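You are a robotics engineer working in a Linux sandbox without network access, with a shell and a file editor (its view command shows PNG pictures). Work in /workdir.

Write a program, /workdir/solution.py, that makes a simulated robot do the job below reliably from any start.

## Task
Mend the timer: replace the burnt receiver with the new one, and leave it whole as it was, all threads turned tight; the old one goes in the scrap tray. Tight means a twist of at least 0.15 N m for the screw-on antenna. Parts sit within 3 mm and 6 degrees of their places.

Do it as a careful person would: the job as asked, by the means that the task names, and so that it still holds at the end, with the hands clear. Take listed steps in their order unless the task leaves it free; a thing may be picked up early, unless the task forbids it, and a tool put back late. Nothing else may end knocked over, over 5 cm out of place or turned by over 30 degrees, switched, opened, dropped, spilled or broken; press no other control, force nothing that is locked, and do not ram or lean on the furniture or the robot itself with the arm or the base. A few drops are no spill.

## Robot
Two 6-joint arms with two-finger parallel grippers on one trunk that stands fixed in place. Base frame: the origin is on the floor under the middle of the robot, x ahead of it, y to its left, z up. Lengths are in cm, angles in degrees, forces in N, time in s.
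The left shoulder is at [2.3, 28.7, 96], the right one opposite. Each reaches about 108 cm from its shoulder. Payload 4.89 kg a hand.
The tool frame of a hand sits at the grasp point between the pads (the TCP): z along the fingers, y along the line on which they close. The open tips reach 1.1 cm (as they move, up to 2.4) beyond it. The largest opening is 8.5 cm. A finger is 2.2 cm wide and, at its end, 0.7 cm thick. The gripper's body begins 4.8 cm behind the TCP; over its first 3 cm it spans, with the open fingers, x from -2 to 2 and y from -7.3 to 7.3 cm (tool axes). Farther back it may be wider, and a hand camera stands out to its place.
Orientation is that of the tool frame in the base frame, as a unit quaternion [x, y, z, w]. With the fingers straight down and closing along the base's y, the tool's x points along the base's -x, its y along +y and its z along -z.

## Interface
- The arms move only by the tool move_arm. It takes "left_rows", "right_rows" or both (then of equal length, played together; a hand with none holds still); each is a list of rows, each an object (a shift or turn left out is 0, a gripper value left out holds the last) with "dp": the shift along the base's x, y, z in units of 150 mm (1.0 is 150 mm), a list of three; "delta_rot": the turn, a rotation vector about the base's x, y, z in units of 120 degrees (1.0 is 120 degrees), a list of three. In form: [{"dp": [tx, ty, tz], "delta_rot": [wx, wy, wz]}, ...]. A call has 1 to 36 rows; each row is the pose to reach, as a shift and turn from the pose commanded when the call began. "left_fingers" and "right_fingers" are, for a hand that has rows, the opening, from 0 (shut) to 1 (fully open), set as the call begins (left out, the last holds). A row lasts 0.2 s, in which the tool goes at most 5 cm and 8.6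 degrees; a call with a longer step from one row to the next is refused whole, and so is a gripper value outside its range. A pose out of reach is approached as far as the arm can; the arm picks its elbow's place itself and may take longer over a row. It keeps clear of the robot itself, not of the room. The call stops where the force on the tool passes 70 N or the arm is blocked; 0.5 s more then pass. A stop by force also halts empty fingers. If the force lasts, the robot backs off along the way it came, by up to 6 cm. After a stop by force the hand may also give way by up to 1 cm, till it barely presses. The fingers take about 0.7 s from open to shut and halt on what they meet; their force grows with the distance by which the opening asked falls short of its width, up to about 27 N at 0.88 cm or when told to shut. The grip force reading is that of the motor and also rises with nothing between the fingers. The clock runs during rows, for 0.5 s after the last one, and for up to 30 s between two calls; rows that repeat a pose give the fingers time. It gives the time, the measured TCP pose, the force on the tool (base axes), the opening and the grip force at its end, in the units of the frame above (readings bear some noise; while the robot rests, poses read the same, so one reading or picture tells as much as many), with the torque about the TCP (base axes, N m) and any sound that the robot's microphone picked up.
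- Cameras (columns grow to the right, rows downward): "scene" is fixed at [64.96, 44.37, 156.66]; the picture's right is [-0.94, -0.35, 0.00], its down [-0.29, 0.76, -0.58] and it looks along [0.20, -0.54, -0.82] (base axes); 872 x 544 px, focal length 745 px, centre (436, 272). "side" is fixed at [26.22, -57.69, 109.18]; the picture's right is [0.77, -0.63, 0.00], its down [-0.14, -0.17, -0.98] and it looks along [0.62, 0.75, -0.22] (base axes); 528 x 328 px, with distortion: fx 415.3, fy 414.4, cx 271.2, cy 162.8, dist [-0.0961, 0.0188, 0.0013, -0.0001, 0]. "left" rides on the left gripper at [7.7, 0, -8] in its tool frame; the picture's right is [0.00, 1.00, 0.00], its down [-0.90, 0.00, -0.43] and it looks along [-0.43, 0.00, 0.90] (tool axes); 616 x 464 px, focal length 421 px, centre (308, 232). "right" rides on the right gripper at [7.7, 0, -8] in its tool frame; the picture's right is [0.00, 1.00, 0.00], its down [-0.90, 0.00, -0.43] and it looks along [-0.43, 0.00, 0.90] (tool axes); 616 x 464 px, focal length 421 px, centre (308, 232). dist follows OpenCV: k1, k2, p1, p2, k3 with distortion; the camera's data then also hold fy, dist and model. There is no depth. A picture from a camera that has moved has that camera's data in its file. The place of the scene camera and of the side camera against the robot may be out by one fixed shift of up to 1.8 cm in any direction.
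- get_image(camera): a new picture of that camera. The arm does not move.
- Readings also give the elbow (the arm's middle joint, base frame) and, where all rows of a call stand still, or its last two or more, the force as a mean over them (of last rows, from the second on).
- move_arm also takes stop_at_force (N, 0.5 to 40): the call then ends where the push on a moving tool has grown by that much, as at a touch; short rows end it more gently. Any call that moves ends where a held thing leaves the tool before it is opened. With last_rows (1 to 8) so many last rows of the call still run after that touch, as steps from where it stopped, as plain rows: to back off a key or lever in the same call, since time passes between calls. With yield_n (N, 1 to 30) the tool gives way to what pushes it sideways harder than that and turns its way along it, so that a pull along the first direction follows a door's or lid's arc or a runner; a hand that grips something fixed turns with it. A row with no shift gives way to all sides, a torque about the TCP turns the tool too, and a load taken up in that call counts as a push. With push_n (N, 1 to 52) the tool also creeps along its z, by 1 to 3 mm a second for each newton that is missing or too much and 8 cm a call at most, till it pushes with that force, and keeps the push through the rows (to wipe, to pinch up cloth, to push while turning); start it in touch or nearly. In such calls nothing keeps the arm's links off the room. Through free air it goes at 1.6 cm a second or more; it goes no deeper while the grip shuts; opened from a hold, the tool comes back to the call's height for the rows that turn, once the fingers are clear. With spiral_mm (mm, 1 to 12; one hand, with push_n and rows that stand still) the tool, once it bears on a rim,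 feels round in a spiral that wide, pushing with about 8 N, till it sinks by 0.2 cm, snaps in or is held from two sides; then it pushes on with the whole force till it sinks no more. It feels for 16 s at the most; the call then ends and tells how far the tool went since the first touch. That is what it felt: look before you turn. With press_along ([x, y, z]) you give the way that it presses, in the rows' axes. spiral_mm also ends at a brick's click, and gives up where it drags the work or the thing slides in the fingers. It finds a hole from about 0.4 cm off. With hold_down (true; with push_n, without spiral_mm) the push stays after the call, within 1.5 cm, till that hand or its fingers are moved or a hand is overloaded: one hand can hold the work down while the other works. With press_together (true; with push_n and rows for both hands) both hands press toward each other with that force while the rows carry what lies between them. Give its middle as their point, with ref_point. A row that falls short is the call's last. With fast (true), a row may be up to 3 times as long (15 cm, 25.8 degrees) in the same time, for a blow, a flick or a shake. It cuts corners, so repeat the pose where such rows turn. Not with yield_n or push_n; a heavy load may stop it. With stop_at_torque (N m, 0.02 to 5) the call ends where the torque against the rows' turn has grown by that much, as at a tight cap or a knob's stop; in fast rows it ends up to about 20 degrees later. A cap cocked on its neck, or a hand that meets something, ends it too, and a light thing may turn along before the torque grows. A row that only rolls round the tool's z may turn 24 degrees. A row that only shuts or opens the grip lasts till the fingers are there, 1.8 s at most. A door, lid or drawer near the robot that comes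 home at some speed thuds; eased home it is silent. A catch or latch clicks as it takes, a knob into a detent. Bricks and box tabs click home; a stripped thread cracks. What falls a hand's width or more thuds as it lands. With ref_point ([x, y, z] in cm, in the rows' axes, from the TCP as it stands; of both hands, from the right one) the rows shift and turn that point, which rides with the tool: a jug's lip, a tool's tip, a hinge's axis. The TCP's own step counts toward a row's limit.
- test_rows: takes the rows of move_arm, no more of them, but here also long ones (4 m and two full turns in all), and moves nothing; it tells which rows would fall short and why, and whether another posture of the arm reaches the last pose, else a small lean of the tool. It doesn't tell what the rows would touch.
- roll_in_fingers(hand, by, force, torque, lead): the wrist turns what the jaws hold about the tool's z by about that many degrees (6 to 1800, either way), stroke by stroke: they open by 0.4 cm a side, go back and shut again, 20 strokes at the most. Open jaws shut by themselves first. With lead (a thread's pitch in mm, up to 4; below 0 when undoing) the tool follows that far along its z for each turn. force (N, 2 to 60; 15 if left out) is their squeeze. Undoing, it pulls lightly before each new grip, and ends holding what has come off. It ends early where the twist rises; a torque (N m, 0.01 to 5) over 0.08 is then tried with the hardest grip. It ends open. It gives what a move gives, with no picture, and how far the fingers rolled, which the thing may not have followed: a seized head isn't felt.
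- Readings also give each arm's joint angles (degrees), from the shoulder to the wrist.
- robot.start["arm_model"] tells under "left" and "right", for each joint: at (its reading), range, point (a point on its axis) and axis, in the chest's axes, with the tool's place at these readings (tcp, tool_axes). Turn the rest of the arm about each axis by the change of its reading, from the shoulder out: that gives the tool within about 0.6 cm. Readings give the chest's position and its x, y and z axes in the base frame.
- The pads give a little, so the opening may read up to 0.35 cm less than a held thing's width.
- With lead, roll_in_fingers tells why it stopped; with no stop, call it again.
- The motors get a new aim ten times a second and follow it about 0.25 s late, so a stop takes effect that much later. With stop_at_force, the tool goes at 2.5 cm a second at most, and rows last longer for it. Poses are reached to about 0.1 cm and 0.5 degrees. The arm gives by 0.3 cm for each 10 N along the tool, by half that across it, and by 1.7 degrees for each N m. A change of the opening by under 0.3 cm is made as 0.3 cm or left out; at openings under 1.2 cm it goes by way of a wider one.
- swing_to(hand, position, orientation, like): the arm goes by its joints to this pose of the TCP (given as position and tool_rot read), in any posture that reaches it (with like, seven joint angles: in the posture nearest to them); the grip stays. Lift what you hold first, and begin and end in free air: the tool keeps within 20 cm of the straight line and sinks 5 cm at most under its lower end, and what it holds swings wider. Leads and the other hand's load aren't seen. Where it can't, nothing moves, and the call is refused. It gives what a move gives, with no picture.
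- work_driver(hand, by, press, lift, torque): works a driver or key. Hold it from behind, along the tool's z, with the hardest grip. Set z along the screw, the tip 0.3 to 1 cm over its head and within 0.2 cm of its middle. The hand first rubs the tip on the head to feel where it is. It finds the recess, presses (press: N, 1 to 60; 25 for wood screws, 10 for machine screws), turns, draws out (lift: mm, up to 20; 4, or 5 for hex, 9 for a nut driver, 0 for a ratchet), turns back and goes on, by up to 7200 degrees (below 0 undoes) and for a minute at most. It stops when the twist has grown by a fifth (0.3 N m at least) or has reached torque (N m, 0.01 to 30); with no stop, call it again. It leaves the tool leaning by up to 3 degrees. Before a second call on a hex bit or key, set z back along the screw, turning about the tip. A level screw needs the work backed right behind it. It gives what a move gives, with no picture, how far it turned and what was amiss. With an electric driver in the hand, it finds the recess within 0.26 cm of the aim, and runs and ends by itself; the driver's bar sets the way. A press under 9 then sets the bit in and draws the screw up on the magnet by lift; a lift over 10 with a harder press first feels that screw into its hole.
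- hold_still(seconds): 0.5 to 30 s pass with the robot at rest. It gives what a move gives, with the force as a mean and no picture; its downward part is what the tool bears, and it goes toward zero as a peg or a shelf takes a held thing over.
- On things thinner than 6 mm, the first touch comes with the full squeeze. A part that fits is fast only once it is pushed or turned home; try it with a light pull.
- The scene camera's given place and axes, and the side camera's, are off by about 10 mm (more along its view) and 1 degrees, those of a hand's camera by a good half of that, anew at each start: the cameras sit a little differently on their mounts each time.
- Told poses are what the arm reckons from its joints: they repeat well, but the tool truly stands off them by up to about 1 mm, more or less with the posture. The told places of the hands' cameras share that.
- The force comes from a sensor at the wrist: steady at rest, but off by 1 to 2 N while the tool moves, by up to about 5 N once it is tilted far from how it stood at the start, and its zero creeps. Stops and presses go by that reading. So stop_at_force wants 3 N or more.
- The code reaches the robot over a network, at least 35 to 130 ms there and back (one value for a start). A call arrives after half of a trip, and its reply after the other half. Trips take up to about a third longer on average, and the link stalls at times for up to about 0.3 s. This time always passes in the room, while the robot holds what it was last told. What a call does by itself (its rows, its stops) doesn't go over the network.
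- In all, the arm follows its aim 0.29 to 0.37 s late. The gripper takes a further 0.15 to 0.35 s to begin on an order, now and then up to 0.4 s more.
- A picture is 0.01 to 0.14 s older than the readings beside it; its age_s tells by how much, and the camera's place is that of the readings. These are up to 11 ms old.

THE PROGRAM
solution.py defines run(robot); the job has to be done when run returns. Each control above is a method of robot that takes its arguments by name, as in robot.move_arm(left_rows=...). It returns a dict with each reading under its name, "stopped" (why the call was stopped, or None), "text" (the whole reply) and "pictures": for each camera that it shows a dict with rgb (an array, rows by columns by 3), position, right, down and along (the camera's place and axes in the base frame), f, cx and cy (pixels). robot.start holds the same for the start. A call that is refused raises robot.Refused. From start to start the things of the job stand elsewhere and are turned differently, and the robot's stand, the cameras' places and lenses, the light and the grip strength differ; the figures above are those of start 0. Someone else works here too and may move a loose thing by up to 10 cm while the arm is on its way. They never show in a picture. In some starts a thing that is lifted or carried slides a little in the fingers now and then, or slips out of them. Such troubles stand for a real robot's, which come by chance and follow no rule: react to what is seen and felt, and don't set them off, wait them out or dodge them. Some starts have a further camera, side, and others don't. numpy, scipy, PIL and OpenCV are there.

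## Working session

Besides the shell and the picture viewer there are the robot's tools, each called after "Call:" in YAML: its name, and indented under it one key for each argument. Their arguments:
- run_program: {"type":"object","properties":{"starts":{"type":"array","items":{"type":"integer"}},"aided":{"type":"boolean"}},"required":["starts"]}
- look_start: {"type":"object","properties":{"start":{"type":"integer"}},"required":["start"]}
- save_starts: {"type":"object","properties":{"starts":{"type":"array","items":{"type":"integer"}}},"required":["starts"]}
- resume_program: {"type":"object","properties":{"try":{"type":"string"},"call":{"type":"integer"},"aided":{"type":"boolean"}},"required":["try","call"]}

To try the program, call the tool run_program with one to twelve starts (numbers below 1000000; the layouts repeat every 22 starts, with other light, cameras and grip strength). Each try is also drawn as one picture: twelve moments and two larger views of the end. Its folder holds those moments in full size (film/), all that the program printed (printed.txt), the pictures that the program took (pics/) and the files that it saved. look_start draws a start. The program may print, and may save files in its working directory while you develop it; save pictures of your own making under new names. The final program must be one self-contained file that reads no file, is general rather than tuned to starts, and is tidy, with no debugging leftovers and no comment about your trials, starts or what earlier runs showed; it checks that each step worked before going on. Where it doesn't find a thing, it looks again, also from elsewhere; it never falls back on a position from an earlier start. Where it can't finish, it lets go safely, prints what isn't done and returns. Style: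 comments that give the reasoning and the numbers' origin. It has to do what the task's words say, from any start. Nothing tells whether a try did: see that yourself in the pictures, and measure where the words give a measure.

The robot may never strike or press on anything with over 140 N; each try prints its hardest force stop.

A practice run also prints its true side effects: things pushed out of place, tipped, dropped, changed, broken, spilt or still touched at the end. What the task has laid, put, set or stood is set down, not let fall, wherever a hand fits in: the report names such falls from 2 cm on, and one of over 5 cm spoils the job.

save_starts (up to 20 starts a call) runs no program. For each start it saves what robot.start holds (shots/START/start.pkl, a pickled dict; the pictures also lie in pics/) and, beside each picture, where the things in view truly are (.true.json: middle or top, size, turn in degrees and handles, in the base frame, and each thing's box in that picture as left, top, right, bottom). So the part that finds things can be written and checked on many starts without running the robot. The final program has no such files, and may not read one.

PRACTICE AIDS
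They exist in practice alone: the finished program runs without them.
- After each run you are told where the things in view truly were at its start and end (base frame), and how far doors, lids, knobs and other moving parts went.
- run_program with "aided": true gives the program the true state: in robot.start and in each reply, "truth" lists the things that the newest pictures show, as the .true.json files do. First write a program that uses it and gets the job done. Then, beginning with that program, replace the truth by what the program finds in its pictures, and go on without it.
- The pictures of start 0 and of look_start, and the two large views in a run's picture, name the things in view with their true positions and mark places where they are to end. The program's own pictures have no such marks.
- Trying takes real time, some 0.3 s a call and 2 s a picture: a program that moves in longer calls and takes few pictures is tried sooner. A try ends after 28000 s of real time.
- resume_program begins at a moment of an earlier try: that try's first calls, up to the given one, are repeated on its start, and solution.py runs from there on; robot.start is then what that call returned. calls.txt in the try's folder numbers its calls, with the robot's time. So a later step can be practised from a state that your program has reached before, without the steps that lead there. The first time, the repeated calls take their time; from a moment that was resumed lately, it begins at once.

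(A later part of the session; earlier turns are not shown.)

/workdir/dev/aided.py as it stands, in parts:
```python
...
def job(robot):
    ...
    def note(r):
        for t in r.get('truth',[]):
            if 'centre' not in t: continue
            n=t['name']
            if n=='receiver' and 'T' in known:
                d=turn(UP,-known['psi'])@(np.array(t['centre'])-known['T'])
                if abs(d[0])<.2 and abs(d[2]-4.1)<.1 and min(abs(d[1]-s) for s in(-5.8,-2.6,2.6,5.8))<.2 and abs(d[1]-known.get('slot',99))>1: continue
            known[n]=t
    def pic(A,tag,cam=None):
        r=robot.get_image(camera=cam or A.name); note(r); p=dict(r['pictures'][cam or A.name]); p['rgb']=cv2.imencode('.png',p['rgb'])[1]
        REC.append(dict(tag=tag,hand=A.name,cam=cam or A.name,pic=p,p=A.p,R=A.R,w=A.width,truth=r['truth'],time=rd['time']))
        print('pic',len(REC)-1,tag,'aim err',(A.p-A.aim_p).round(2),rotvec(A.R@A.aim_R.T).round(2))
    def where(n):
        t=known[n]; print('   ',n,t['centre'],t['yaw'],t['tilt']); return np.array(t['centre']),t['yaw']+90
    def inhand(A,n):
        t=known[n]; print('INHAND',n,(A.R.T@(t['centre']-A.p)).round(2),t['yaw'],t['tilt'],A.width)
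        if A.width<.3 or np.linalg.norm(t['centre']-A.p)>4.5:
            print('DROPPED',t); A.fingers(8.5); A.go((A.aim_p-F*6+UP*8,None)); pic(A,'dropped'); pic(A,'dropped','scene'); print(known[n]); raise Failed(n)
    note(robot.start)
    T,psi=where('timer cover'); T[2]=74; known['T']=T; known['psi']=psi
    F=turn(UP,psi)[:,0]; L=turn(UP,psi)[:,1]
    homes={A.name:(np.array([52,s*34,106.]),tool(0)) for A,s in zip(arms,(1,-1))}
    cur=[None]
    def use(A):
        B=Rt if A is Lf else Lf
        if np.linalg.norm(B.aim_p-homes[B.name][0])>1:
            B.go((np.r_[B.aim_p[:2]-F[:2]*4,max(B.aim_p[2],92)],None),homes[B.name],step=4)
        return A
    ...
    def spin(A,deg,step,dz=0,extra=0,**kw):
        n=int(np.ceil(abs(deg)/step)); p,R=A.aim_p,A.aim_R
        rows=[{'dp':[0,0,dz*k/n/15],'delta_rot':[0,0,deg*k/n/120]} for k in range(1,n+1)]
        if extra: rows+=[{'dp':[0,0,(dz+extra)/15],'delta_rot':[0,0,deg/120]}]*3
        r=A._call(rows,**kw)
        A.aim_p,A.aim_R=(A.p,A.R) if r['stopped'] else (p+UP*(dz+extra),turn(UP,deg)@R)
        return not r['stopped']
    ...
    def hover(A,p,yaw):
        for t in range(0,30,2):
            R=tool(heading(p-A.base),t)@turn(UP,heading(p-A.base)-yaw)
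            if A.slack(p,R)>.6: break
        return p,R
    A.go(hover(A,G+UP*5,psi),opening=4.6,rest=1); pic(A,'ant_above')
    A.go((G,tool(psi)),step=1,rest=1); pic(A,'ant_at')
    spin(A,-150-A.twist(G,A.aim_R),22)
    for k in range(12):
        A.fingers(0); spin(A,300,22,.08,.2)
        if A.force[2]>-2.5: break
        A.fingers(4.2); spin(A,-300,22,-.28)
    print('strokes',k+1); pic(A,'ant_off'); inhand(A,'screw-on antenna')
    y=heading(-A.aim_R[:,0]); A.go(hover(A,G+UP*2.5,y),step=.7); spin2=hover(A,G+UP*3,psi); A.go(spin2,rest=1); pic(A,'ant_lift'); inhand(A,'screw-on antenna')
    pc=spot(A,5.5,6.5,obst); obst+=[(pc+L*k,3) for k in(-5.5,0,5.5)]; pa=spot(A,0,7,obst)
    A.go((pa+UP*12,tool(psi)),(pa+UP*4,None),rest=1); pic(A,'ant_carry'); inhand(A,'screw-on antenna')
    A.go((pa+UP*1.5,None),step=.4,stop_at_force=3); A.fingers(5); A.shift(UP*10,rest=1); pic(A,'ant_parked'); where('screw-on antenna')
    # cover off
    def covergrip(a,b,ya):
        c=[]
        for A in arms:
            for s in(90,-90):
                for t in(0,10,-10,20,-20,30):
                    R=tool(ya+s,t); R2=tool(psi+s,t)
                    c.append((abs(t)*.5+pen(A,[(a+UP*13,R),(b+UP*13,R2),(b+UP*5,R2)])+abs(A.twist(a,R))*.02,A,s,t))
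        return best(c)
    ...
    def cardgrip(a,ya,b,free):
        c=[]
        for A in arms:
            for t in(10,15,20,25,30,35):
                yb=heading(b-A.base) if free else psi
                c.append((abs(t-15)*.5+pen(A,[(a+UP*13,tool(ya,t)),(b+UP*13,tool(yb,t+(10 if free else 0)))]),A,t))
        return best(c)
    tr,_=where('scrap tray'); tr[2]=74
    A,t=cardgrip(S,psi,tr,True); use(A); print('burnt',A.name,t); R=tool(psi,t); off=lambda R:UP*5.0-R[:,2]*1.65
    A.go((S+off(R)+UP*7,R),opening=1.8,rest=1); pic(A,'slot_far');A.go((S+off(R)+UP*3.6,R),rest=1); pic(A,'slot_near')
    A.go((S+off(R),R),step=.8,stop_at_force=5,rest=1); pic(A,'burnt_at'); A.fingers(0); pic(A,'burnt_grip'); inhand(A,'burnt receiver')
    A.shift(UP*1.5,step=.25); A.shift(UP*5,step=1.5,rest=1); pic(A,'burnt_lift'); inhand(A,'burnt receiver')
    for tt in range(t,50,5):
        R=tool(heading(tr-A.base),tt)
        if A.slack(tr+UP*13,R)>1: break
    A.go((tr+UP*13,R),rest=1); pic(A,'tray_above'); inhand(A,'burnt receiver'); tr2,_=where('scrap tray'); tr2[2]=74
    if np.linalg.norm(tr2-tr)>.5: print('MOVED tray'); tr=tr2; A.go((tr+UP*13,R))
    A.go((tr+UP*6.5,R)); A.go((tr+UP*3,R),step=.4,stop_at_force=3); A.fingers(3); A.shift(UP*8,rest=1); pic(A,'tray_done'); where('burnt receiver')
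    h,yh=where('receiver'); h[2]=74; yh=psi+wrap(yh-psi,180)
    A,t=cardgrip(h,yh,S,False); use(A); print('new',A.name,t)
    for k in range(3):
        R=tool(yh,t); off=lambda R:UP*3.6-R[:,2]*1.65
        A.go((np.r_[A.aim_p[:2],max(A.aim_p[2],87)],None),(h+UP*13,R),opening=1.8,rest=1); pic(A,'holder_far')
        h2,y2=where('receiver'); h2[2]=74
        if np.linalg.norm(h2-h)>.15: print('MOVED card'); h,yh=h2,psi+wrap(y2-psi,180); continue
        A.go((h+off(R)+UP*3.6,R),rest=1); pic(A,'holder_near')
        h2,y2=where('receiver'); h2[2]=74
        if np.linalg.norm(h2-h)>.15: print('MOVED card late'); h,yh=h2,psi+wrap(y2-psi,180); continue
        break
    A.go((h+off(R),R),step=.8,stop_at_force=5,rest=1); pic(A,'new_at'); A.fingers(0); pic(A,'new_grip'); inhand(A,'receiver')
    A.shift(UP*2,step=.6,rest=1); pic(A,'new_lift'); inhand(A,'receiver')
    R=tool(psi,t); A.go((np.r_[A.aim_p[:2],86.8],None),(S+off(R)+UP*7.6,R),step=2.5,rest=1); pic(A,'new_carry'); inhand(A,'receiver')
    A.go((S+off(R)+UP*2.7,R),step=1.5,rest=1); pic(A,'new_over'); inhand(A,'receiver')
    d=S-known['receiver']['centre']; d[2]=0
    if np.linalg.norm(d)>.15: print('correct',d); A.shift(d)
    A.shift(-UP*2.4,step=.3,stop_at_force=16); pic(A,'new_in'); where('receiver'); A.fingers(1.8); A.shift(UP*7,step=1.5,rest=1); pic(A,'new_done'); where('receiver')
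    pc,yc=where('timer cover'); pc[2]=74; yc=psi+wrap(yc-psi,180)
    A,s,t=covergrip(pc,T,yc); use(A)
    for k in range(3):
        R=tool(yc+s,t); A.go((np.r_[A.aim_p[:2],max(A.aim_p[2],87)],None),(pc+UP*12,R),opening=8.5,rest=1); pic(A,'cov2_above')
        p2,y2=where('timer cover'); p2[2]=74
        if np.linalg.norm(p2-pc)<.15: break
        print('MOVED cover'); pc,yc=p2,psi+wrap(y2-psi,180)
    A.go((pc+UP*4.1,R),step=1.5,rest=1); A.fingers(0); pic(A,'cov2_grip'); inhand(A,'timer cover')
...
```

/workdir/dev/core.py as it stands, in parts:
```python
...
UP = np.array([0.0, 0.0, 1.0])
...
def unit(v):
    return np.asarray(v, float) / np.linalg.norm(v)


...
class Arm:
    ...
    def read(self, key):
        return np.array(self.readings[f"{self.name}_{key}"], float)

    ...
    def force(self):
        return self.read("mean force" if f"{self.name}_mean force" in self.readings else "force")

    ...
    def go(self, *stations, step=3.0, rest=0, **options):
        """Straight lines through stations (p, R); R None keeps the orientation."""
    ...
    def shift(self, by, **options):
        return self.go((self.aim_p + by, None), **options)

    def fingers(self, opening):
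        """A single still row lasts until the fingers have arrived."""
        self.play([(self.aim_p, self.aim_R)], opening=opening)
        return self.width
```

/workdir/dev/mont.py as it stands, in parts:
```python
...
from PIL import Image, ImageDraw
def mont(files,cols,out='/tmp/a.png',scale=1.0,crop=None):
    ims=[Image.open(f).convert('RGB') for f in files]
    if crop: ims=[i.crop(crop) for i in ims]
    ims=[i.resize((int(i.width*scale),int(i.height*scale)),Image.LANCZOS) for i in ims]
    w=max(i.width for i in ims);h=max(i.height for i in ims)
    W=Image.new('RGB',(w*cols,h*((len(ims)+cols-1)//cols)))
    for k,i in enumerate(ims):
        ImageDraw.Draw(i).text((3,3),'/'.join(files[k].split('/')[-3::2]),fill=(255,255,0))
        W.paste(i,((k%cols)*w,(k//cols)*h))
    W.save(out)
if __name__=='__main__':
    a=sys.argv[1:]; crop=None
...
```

Call:
run_program:
  starts: [1,8]
  aided: true

```text
start 1: the program crashed; ended at 91 s after 48 calls; force stops 1, the hardest at 107 N; side effects: none; picture: runs/009_start1/film.png
truly, at the start (base frame, cm): timer cover middle [77.5, 0.0, 78.0], turned -90.0 degrees; receiver middle [74.6, 16.3, 76.7], turned -80.0 degrees; screw-on antenna middle [77.5, 0.0, 82.6], turned -90.0 degrees; scrap tray top [83.1, -14.0, 74.4], turned 170.0 degrees; card holder middle [74.6, 16.3, 74.7], turned -80.0 degrees; knurled nut middle [67.0, 42.7, 74.6], turned -90.0 degrees; knurled nut middle [67.0, 48.3, 74.6], turned -90.0 degrees; scrap tray middle [83.1, -14.0, 75.2], turned 170.0 degrees; contact board middle [75.5, 45.5, 74.8], turned -96.0 degrees
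truly, at the end (base frame, cm): timer cover middle [77.5, 0.0, 78.0], turned -90.0 degrees; receiver middle [74.6, 16.3, 76.7], turned -80.0 degrees; screw-on antenna middle [77.5, 0.0, 82.8], turned 135.0 degrees; scrap tray top [83.1, -14.0, 74.4], turned 170.0 degrees; card holder middle [74.6, 16.3, 74.7], turned -80.0 degrees; scrap tray middle [83.1, -14.0, 75.2], turned 170.0 degrees; lap timer leaflet middle [104.0, 5.0, 87.3], turned -86.0 degrees
 
  l t73.7 n1 {'left_fingers': 0.0} p[ 7.752e+01 -3.000e-02  8.310e+01] F[0.3 0.1 0.2] M[ 0.06  0.08 -0.03] w2.77 g37.9  
  l t77.9 n17 {} p[ 7.751e+01 -5.000e-02  8.316e+01] F[ 0.  -0.9 -1.8] M[ 0.05 -0.05 -0.03] w2.77 g37.6  
strokes 3
pic 12 ant_off aim err [ 0.01 -0.05 -0.22] [-0.05 -0.1   0.05]
INHAND screw-on antenna [-0.05 -0.02  0.36] 90.0 0 2.77
  l t79.6 n4 {} p[ 7.75e+01 -4.00e-02  8.32e+01] F[ 10.   -5.2 -43.1] M[-0.1  -0.15 -0.03] w2.77 g37.9  
  l t84.2 n19 {} p[ 7.751e+01 -1.000e-02  8.364e+01] F[ 10.8  -6.1 -48.7] M[-0.1  -0.24  0.01] w2.74 g37.9  
pic 13 ant_lift aim err [ 0.01 -0.01 -2.46] [0.11 0.34 0.23]
INHAND screw-on antenna [0.   0.01 0.84] -34.0 0 2.74
  l t86.1 n10 {} p[76.44 -2.49 85.14] F[-15.4 -48.   15.6] M[-0.18  0.   -0.16] w0.0 g30.3 stopped in row 3 (left hand): the force on the tool passed its limit a 
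pic 14 ant_carry aim err [0. 0. 0.] [0. 0. 0.]
INHAND screw-on antenna [-1.07  2.51  2.31] 150.0 0 0.0
DROPPED {'name': 'screw-on antenna', 'centre': [77.5, 0.0, 82.8], 'size': [2.8, 2.8, 4.1], 'yaw': 150.0, 'tilt': 0, 'foot_top_z': [80.8, 84.9]}
  l t89.2 n1 {'left_fingers': 1.0} p[76.66 -2.69 85.47] F[-0.6 -5.9  2.2] M[ 0.14 -0.05 -0.02] w8.44 g0.1  
  l t90.8 n4 {} p[71.19 -0.23 91.77] F[ 0.1  0.  -0.1] M[ 0.01  0.06 -0.02] w8.47 g0.1  
pic 15 dropped aim err [ 0.75  2.26 -1.37] [1.72 0.13 0.58]
pic 16 dropped aim err [ 0.75  2.26 -1.37] [1.72 0.13 0.58]
{'name': 'screw-on antenna', 'centre': [77.5, 0.0, 82.8], 'size': [2.8, 2.8, 4.1], 'yaw': 135.0, 'tilt': 0, 'foot_top_z': [80.8, 84.9]}
Traceback (most recent call last):
  File "solution.py", line 162, in run
    try: job(robot)
         ~~~^^^^^^^
  File "solution.py", line 244, in job
    A.go((pa+UP*12,tool(psi)),(pa+UP*4,None),rest=1); pic(A,'ant_carry'); inhand(A,'screw-on antenna')
                                                                          ~~~~~~^^^^^^^^^^^^^^^^^^^^^^
  File "solution.py", line 184, in inhand
    print('DROPPED',t); A.fingers(8.5); A.go((A.aim_p-F*6+UP*8,None)); pic(A,'dropped'); pic(A,'dropped','scene'); print(known[n]); raise Failed(n)
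                                                                                                                                    ^^^^^^^^^^^^^^^
<run_path>.Failed: screw-on antenna

start 8: the program ran to its end; ended at 358 s after 184 calls; force stops 0; side effects: none; picture: runs/009_start8/film.png
truly, at the start (base frame, cm): timer cover middle [87.5, 0.0, 78.0], turned -90.0 degrees; receiver middle [93.3, 15.3, 76.7], turned -115.0 degrees; screw-on antenna middle [87.5, 0.0, 82.6], turned -90.0 degrees; scrap tray top [87.0, -19.0, 74.4], turned -90.0 degrees; scrap tray middle [87.0, -19.0, 75.2], turned -90.0 degrees
truly, at the end (base frame, cm): timer cover middle [87.5, 0.0, 78.0], turned -90.0 degrees; receiver middle [87.5, -2.6, 78.1], turned -90.0 degrees; screw-on antenna middle [87.5, 0.0, 82.6], turned -6.0 degrees; burnt receiver middle [86.9, -16.9, 74.8], turned -72.0 degrees; scrap tray top [87.0, -19.0, 74.4], turned -90.0 degrees; scrap tray middle [87.0, -19.0, 75.2], turned -90.0 degrees; card holder middle [93.3, 15.3, 74.7], turned -115.0 degrees; lap timer leaflet middle [110.7, 4.3, 87.3], turned -89.0 degrees
12} p[8.752e+01 1.000e-02 8.303e+01] F[3.7 0.7 0.2] M[-0.03  0.07  0.04] w2.72 g41.0  
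  l t313.1 n1 {'left_fingers': 0.49} p[ 8.745e+01 -6.000e-02  8.306e+01] F[ 1.5  0.5 -0.6] M[-0.14  0.04 -0.02] w4.16 g0.2  
  l t316.6 n14 {} p[ 8.748e+01 -6.000e-02  8.312e+01] F[ 0.1 -0.3 -0.5] M[ 0.03  0.03 -0.01] w4.16 g0.0  
  l t318.0 n1 {'left_fingers': 0.0} p[ 8.750e+01 -3.000e-02  8.308e+01] F[ 1.2  0.8 -0.3] M[ 0.   -0.01  0.01] w2.75 g40.6  
  l t322.9 n21 {'stop_at_torque': 0.12} p[ 8.753e+01 -1.000e-02  8.303e+01] F[-3.3  5.7  0.9] M[-0.04  0.04  0.03] w2.75 g40.7  
  l t325.1 n1 {'left_fingers': 0.49} p[87.53 -0.   83.03] F[0.7 0.5 0. ] M[-0.06  0.18  0.01] w4.19 g0.1  
  l t328.6 n14 {} p[ 8.746e+01 -5.000e-02  8.307e+01] F[ 0.3 -0.3  0.1] M[0.   0.07 0.02] w4.19 g0.0  
  l t330.8 n1 {'left_fingers': 0.0} p[ 8.750e+01 -2.000e-02  8.308e+01] F[2.4 0.  0. ] M[-0.03  0.07  0.02] w2.75 g40.7  
  l t335.8 n21 {'stop_at_torque': 0.12} p[8.752e+01 1.000e-02 8.302e+01] F[0.8 2.9 0.3] M[0.02 0.07 0.04] w2.75 g40.7  
  l t337.1 n1 {'left_fingers': 0.49} p[ 8.745e+01 -5.000e-02  8.303e+01] F[ 0.8  0.6 -0.3] M[-0.04  0.01 -0.02] w4.16 g0.1  
  l t340.6 n14 {} p[ 8.750e+01 -8.000e-02  8.309e+01] F[0.1 0.4 0. ] M[-0.08  0.02  0.01] w4.16 g0.1  
  l t342.2 n1 {'left_fingers': 0.0} p[ 8.752e+01 -5.000e-02  8.307e+01] F[1.2 1.1 0.4] M[-0.01  0.07  0.02] w2.75 g41.0  
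  l t345.8 n20 {'stop_at_torque': 0.12} p[8.747e+01 7.000e-02 8.304e+01] F[ 2.1  2.4 -0.1] M[ 0.46 -0.07 -0.12] w2.75 g40.4 stopped in row 15 (left hand): the torque grew by the amount asked; th 
turned 2169.4896105368994
  l t346.7 n1 {} p[8.747e+01 7.000e-02 8.304e+01] F[-2.6 -2.7  0.5] M[-0.07 -0.03  0.11] w2.75 g41.3  
  l t347.7 n1 {} p[8.748e+01 8.000e-02 8.304e+01] F[-1.5 -3.7  0.2] M[ 0.53 -0.44  0.05] w2.75 g40.9  
  l t348.6 n1 {} p[8.749e+01 7.000e-02 8.304e+01] F[ 1.6 -1.1 -0.3] M[ 0.34 -0.46  0.19] w2.75 g41.1  
  l t349.5 n1 {} p[8.749e+01 7.000e-02 8.303e+01] F[ 4.4  2.  -0.2] M[0.07 0.1  0.29] w2.75 g41.1  
  l t351.3 n1 {'left_fingers': 0.54} p[8.749e+01 7.000e-02 8.303e+01] F[ 0.5 -0.5 -0.2] M[ 0.08  0.09 -0.01] w4.56 g0.1  
  l t353.2 n6 {} p[8.742e+01 2.000e-02 8.810e+01] F[ 0.2 -0.1 -0.6] M[0.   0.03 0.01] w4.56 g0.1  
  l t357.4 n17 {'left_fingers': 1.0} p[8.049e+01 2.000e-02 8.921e+01] F[ 0.5 -0.1 -0.5] M[ 0.03 -0.01 -0.02] w8.51 g0.0  
pic 49 end aim err [-0.07  0.02  0.02] [-0.27 -0.05  0.52]
    screw-on antenna [87.5, 0.0, 82.6] -6.0 0
    timer cover [87.5, 0.0, 78.0] -90.0 0
DONE
```

```bash
cd /workdir; ls runs
```

```text
003_start0
004_start0
005_start0
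006_start0
007_start8
008_start0
009_start1
009_start8
```

```bash
cd /workdir; sed -i 's/^REC=\[\]/REC=[]; np.set_printoptions(suppress=True)/' dev/aided.py; for s in 1 8; do grep -E " n17 \{\}|strokes" runs/009_start$s/printed.txt | head -9| cut -c1-150; done; grep -E "^pic|INHAND|^cover|^burnt|^new|correct|heard|pop|snap|stopped" runs/009_start8/printed.txt | cut -c1-170 | tail -62
```

```text
  l t54.0 n17 {} p[ 7.749e+01 -1.000e-02  8.315e+01] F[ 0.4 -0.2 -4.7] M[-0.02 -0.05  0.01] w2.77 g38.1  
  l t65.7 n17 {} p[ 7.751e+01 -4.000e-02  8.321e+01] F[ 0.4 -1.6 -4. ] M[-0.02 -0.04  0.02] w2.77 g37.9  
  l t77.9 n17 {} p[ 7.751e+01 -5.000e-02  8.316e+01] F[ 0.  -0.9 -1.8] M[ 0.05 -0.05 -0.03] w2.77 g37.6  
strokes 3
  l t45.8 n17 {} p[87.47 -0.   83.18] F[ 0.2 -0.4 -4.7] M[0.04 0.07 0.04] w2.72 g40.9  
  l t57.4 n17 {} p[ 8.749e+01 -2.000e-02  8.320e+01] F[-1.5  1.3 -3.9] M[-0.06  0.03  0.  ] w2.75 g40.1  
  l t68.2 n17 {} p[ 8.750e+01 -4.000e-02  8.317e+01] F[-1.8  1.1 -4.8] M[ 0.    0.08 -0.01] w2.75 g40.2  
  l t79.9 n17 {} p[8.749e+01 2.000e-02 8.319e+01] F[-1.   0.8 -4.1] M[-0.05  0.01  0.04] w2.72 g41.2  
  l t91.9 n17 {} p[ 8.750e+01 -3.000e-02  8.319e+01] F[ 1.   0.  -4.5] M[-0.07  0.11  0.04] w2.75 g41.2  
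  l t103.0 n17 {} p[ 8.750e+01 -4.000e-02  8.319e+01] F[ 8.  -5.5 -4. ] M[-0.03  0.13 -0.02] w2.75 g40.8  
  l t115.0 n17 {} p[87.49  0.   83.19] F[-1.8  1.2 -4.7] M[-0.05  0.01  0.01] w2.72 g40.9  
  l t127.4 n17 {} p[87.46 -0.   83.38] F[-0.1 -0.4 -0.7] M[0.09 0.02 0.03] w2.75 g41.0  
strokes 8
cover right 90 20
pic 14 cov_above aim err [-0.06 -0.    0.03] [-0.05 -0.2  -0.28]
pic 15 cov_at aim err [-0.04 -0.02  0.01] [-0.04 -0.18 -0.36]
pic 16 cov_grip aim err [-0.03 -0.03  0.02] [-0.04 -0.18 -0.36]
INHAND timer cover [ 0.49 -0.02  1.44] -90.0 0 5.6
pic 17 cov_lift aim err [-0.05 -0.02 -0.01] [ 0.03 -0.25 -0.46]
INHAND timer cover [ 0.49 -0.04  1.41] -90.0 0 5.6
pic 18 cov_carry aim err [-0.03  0.01  0.01] [ 0.03 -0.25 -0.46]
INHAND timer cover [ 0.53 -0.02  1.42] -90.0 0 5.6
  r t161.5 n7 {'stop_at_force': 3} p[ 7.747e+01 -3.000e-02  7.814e+01] F[ 1.2 -1.4  0.4] M[0.15 0.11 0.08] w5.6 g40.5 stopped in row 6 (right hand): the force on the tool
pic 19 cov_parked aim err [0.03 0.02 0.01] [0. 0. 0.]
pic 20 open aim err [ 0.03  0.03 -0.01] [-0.04  0.18  0.34]
burnt right 15
pic 21 slot_far aim err [-0.07  0.03 -0.  ] [ 0.2  -0.17  0.26]
pic 22 slot_near aim err [-0.01  0.06 -0.01] [ 0.2  -0.17  0.26]
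  r t174.5 n6 {'stop_at_force': 5} p[87.09 -2.6  82.16] F[0.4 0.  0.1] M[ 0.01  0.07 -0.01] w1.79 g0.0 stopped in row 5 (right hand): the force on the tool changed by as 
pic 23 burnt_at aim err [0. 0. 0.] [0. 0. 0.]
pic 24 burnt_grip aim err [ 0.   -0.02 -0.01] [-0.11 -0.   -0.02]
INHAND burnt receiver [0.66 0.01 4.02] -90.0 1 0.8
  r t178.3 n6 {} p[87.11 -2.6  83.63] F[ 0.6  0.3 -1.1] M[-0.02  0.05 -0.02] w0.8 g41.2  pop
pic 25 burnt_lift aim err [ 0.01  0.02 -0.03] [-0.    0.11  0.  ]
INHAND burnt receiver [ 0.66 -0.04  4.  ] -90.0 0 0.8
pic 26 tray_above aim err [-0.05  0.02 -0.02] [-0.35  0.1  -0.12]
INHAND burnt receiver [ 0.58 -0.02  3.96] -75.0 1 0.8
  r t184.9 n9 {'stop_at_force': 3} p[ 87.02 -18.93  80.34] F[0.1 0.5 1.7] M[-0.06  0.02 -0.01] w0.8 g40.7 stopped in row 2 (right hand): the force on the tool changed by 
pic 27 tray_done aim err [-0.02 -0.02  0.  ] [0. 0. 0.]
new left 15
pic 28 holder_far aim err [-0.03 -0.1  -0.07] [0.05 0.16 0.07]
pic 29 holder_near aim err [ 0.04 -0.02 -0.03] [0.02 0.05 0.18]
pic 30 new_at aim err [ 0.03 -0.03 -0.03] [0.02 0.05 0.18]
pic 31 new_grip aim err [ 0.03 -0.02 -0.03] [0.02 0.05 0.18]
INHAND receiver [0.25 0.01 2.48] -115.0 0 0.8
pic 32 new_lift aim err [ 0.01 -0.01 -0.09] [0.02 0.05 0.18]
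INHAND receiver [0.22 0.01 2.43] -115.0 0 0.8
pic 33 new_carry aim err [-0.01 -0.07 -0.05] [-0.1   0.07 -0.13]
INHAND receiver [ 0.3  -0.03  2.45] -90.0 0 0.8
pic 34 new_over aim err [-0.   -0.06 -0.04] [-0.1   0.07 -0.13]
INHAND receiver [ 0.22 -0.03  2.48] -90.0 0 0.8
  l t211.4 n9 {'stop_at_force': 16} p[87.12 -2.59 80.5 ] F[ 0.  -0.3  1.6] M[ 0.11 -0.08  0.02] w0.8 g40.6 stopped in row 9 (left hand): the force on the tool changed by 
pic 35 new_in aim err [0. 0. 0.] [0. 0. 0.]
pic 36 new_done aim err [-0.01 -0.06 -0.01] [-0.36  0.34  0.07]
pic 37 cov2_above aim err [-0.03  0.01 -0.03] [-0.13  0.12  0.27]
pic 38 cov2_grip aim err [-0.02 -0.03  0.03] [-0.13  0.15  0.11]
INHAND timer cover [ 0.49 -0.02  1.45] -90.0 0 5.6
pic 39 cov2_carry aim err [-0.03 -0.03 -0.07] [-0.13  0.15  0.11]
INHAND timer cover [ 0.49 -0.03  1.45] -90.0 0 5.6
pic 40 cov2_low aim err [-0.02 -0.03  0.  ] [-0.13  0.15  0.11]
INHAND timer cover [ 0.48 -0.02  1.42] -90.0 0 5.6
  r t237.4 n8 {'stop_at_force': 8} p[ 8.748e+01 -2.000e-02  7.952e+01] F[ 0.1 -1.5  1.8] M[-0.05  0.12  0.03] w5.6 g40.1 stopped in row 8 (right hand): the force on the t
pic 41 cov2_down aim err [0. 0. 0.] [0. 0. 0.]
pic 42 cov2_done aim err [-0.03 -0.05  0.  ] [0. 0. 0.]
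pic 43 ant2_above aim err [-0.07 -0.07 -0.04] [0.11 0.34 0.  ]
pic 44 ant2_at aim err [-0.06 -0.11 -0.08] [0.11 0.34 0.  ]
pic 45 ant2_grip aim err [-0.05 -0.13 -0.04] [0.11 0.34 0.  ]
INHAND screw-on antenna [-0.05  0.03  0.36] 19.0 0 2.75
pic 46 ant2_carry aim err [-0.07 -0.07 -0.11] [0.23 0.4  0.  ]
INHAND screw-on antenna [-0.06 -0.03  0.39] 19.0 2 2.75
pic 47 ant2_over aim err [-0.07 -0.09 -0.01] [0.23 0.29 0.  ]
  l t259.4 n6 {'stop_at_force': 4} p[ 8.742e+01 -1.000e-02  8.347e+01] F[-0.7  0.7 -0.5] M[-0.04 -0.01  0.01] w2.75 g40.7 stopped in row 6 (left hand): the force on the t
pic 48 ant2_touch aim err [0. 0. 0.] [0. 0. 0.]
  l t345.8 n20 {'stop_at_torque': 0.12} p[8.747e+01 7.000e-02 8.304e+01] F[ 2.1  2.4 -0.1] M[ 0.46 -0.07 -0.12] w2.75 g40.4 stopped in row 15 (left hand): the torque grew
pic 49 end aim err [-0.07  0.02  0.02] [-0.27 -0.05  0.52]
```

```bash
cd /workdir; ls runs/009_start8 | head; cat > dev/data.py <<'EOF'
import pickle, cv2, numpy as np
def load(run):
    R=pickle.load(open(f'/workdir/runs/{run}/rec.pkl','rb'))
    for r in R: r['pic']['rgb']=cv2.imdecode(r['pic']['rgb'],1)
    return R
def sheet(ims,cols,scale=1.,out='/tmp/a.png',labels=None):
    ims=[cv2.resize(np.ascontiguousarray(i),None,fx=scale,fy=scale,interpolation=cv2.INTER_CUBIC if scale>1 else cv2.INTER_AREA) for i in ims]
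    ims=[np.dstack([i]*3) if i.ndim==2 else i for i in ims]
    h=max(i.shape[0] for i in ims); w=max(i.shape[1] for i in ims)
    W=np.zeros((h*((len(ims)+cols-1)//cols),w*cols,3),np.uint8)
    for k,i in enumerate(ims):
        i=i.copy()
        if labels: cv2.putText(i,str(labels[k]),(3,14),0,.5,(255,255,0),1)
        W[(k//cols)*h:(k//cols)*h+i.shape[0],(k%cols)*w:(k%cols)*w+i.shape[1]]=i
    cv2.imwrite(out,W[...,::-1])
if __name__=='__main__':
    import sys
    R=load(sys.argv[1]); ks=[int(k) for k in sys.argv[4:]]
    sheet([R[k]['pic']['rgb'] for k in ks],int(sys.argv[2]),float(sys.argv[3]),labels=[f"{k} {R[k]['tag']}" for k in ks])
EOF
python3 dev/data.py 009_start8 4 0.75 0 1 2 3 5 15 22 23 29 34 44 47
```

```text
calls.txt
film
film.png
pics
printed.txt
rec.pkl
solution.py
```

View /tmp/a.png

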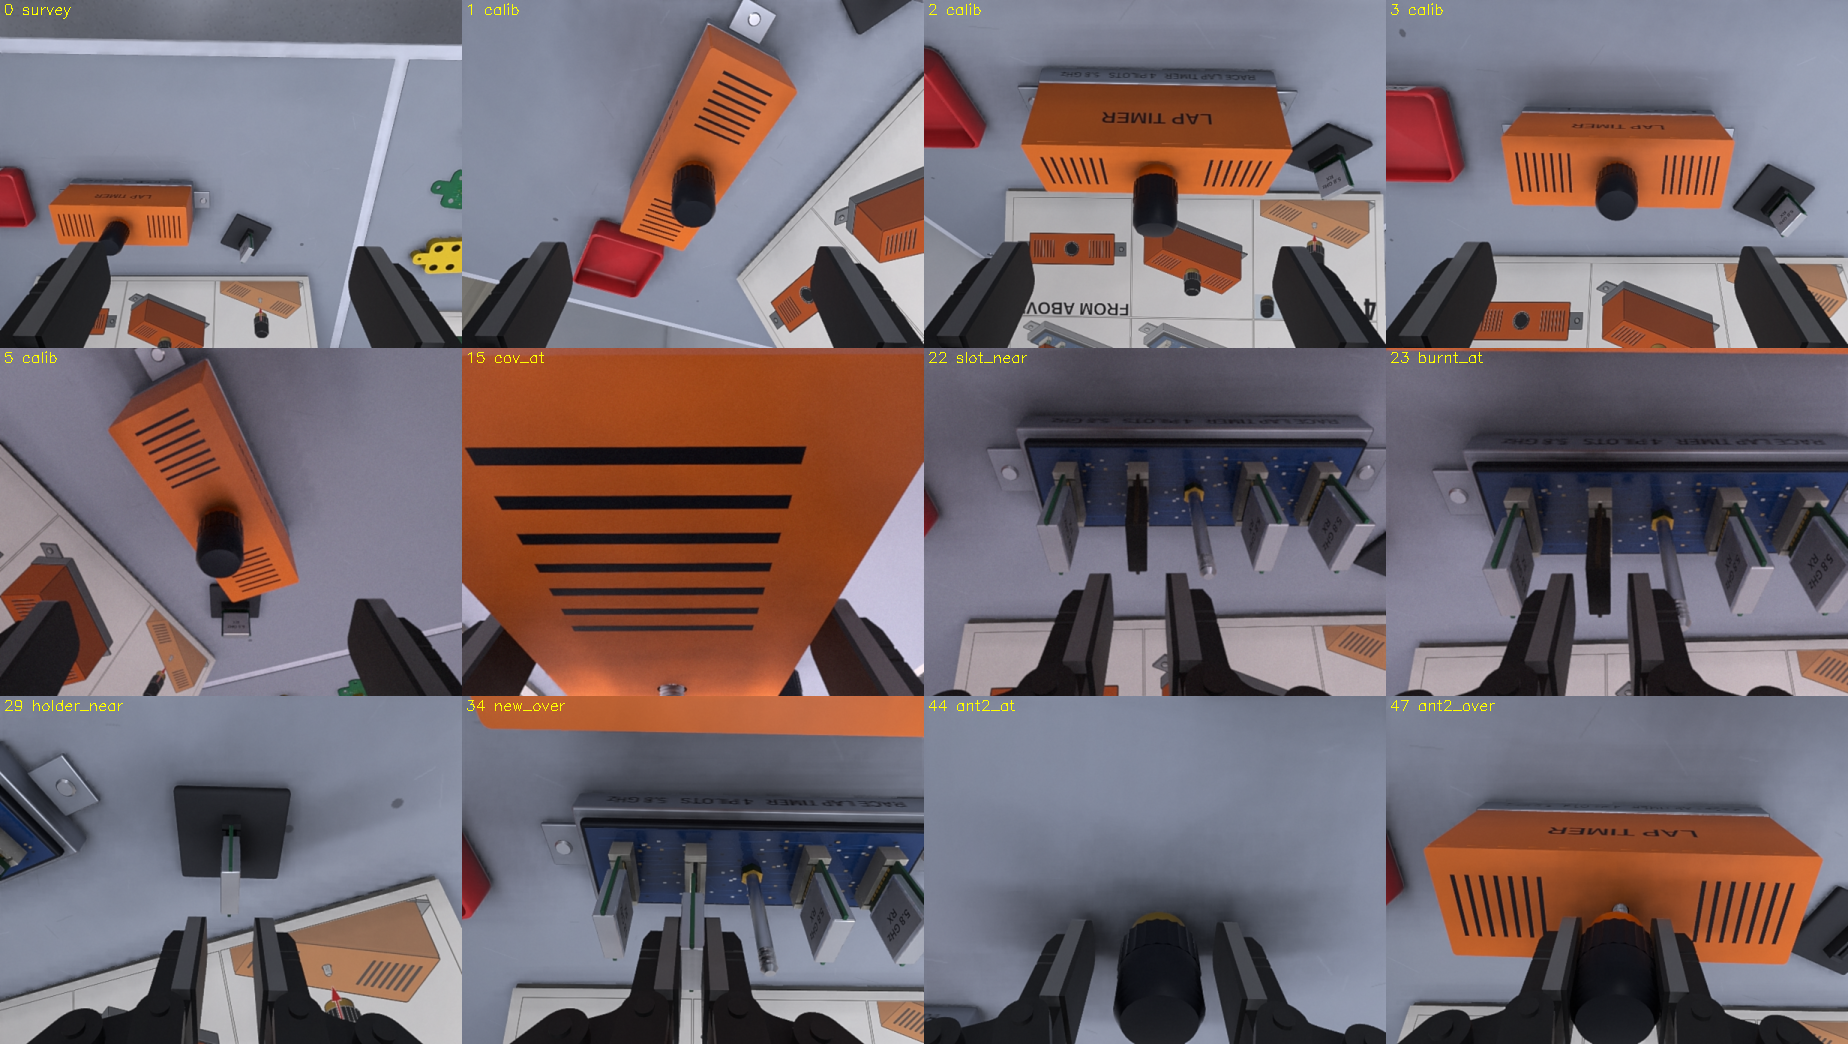

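```bash
cd /workdir; python3 - <<'EOF'
s=open('dev/aided.py').read()
s=s.replace("spin(A,300,22,.08,.2)\n        if A.force[2]>-2.5: break\n        A.fingers(4.2); spin(A,-300,22,-.28)","spin(A,300,22,.08,.3)\n        if A.aim_p[2]-A.p[2]<.12: break\n        A.fingers(4.2); spin(A,-300,22,-.38)")
s=s.replace("A.go(hover(A,G+UP*2.5,y),step=.7);","assert A.go(hover(A,G+UP*2.5,y),step=.7,stop_at_force=8);")
s=s.replace("for t in(0,10,-10,20,-20,30):","for t in(0,-10,-20,-30):")
s=s.replace("for t in(10,15,20,25,30,35):","for t in(22,28,35):")
s=s.replace("opening=1.8","opening=1.45").replace("A.fingers(1.8)","A.fingers(1.45)")
s=s.replace("off=lambda R:UP*5.0-R[:,2]*1.65","off=lambda R:UP*5.1-R[:,2]*1.65-flat(R)*.15").replace("off=lambda R:UP*3.6-R[:,2]*1.65","off=lambda R:UP*3.7-R[:,2]*1.65-flat(R)*.15")
s=s.replace("    note(robot.start)\n","    note(robot.start); flat=lambda R:unit(R[:,2]*[1,1,0])\n")
s=s.replace("A.go((S+off(R)+UP*3.6,R),rest=1)","A.go((S+off(R)-R[:,2]*3.6,R),rest=1)").replace("A.go((h+off(R)+UP*3.6,R),rest=1)","A.go((h+off(R)-R[:,2]*3.6,R),rest=1)")
s=s.replace("A.fingers(1.45); A.shift(UP*7,step=1.5,rest=1)","A.fingers(1.45); A.shift(-R[:,2]*7,step=1.5,rest=1)")
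s=s.replace("A.fingers(8.5); A.go((A.aim_p-F*6+UP*8,None)); pic(A,'dropped');","A.go((A.aim_p-F*6+UP*8,None),opening=8.5,rest=8); pic(A,'dropped');")
open('dev/aided.py','w').write(s)
EOF
cat dev/core.py dev/aided.py > solution.py
```

```text
(no output)
```

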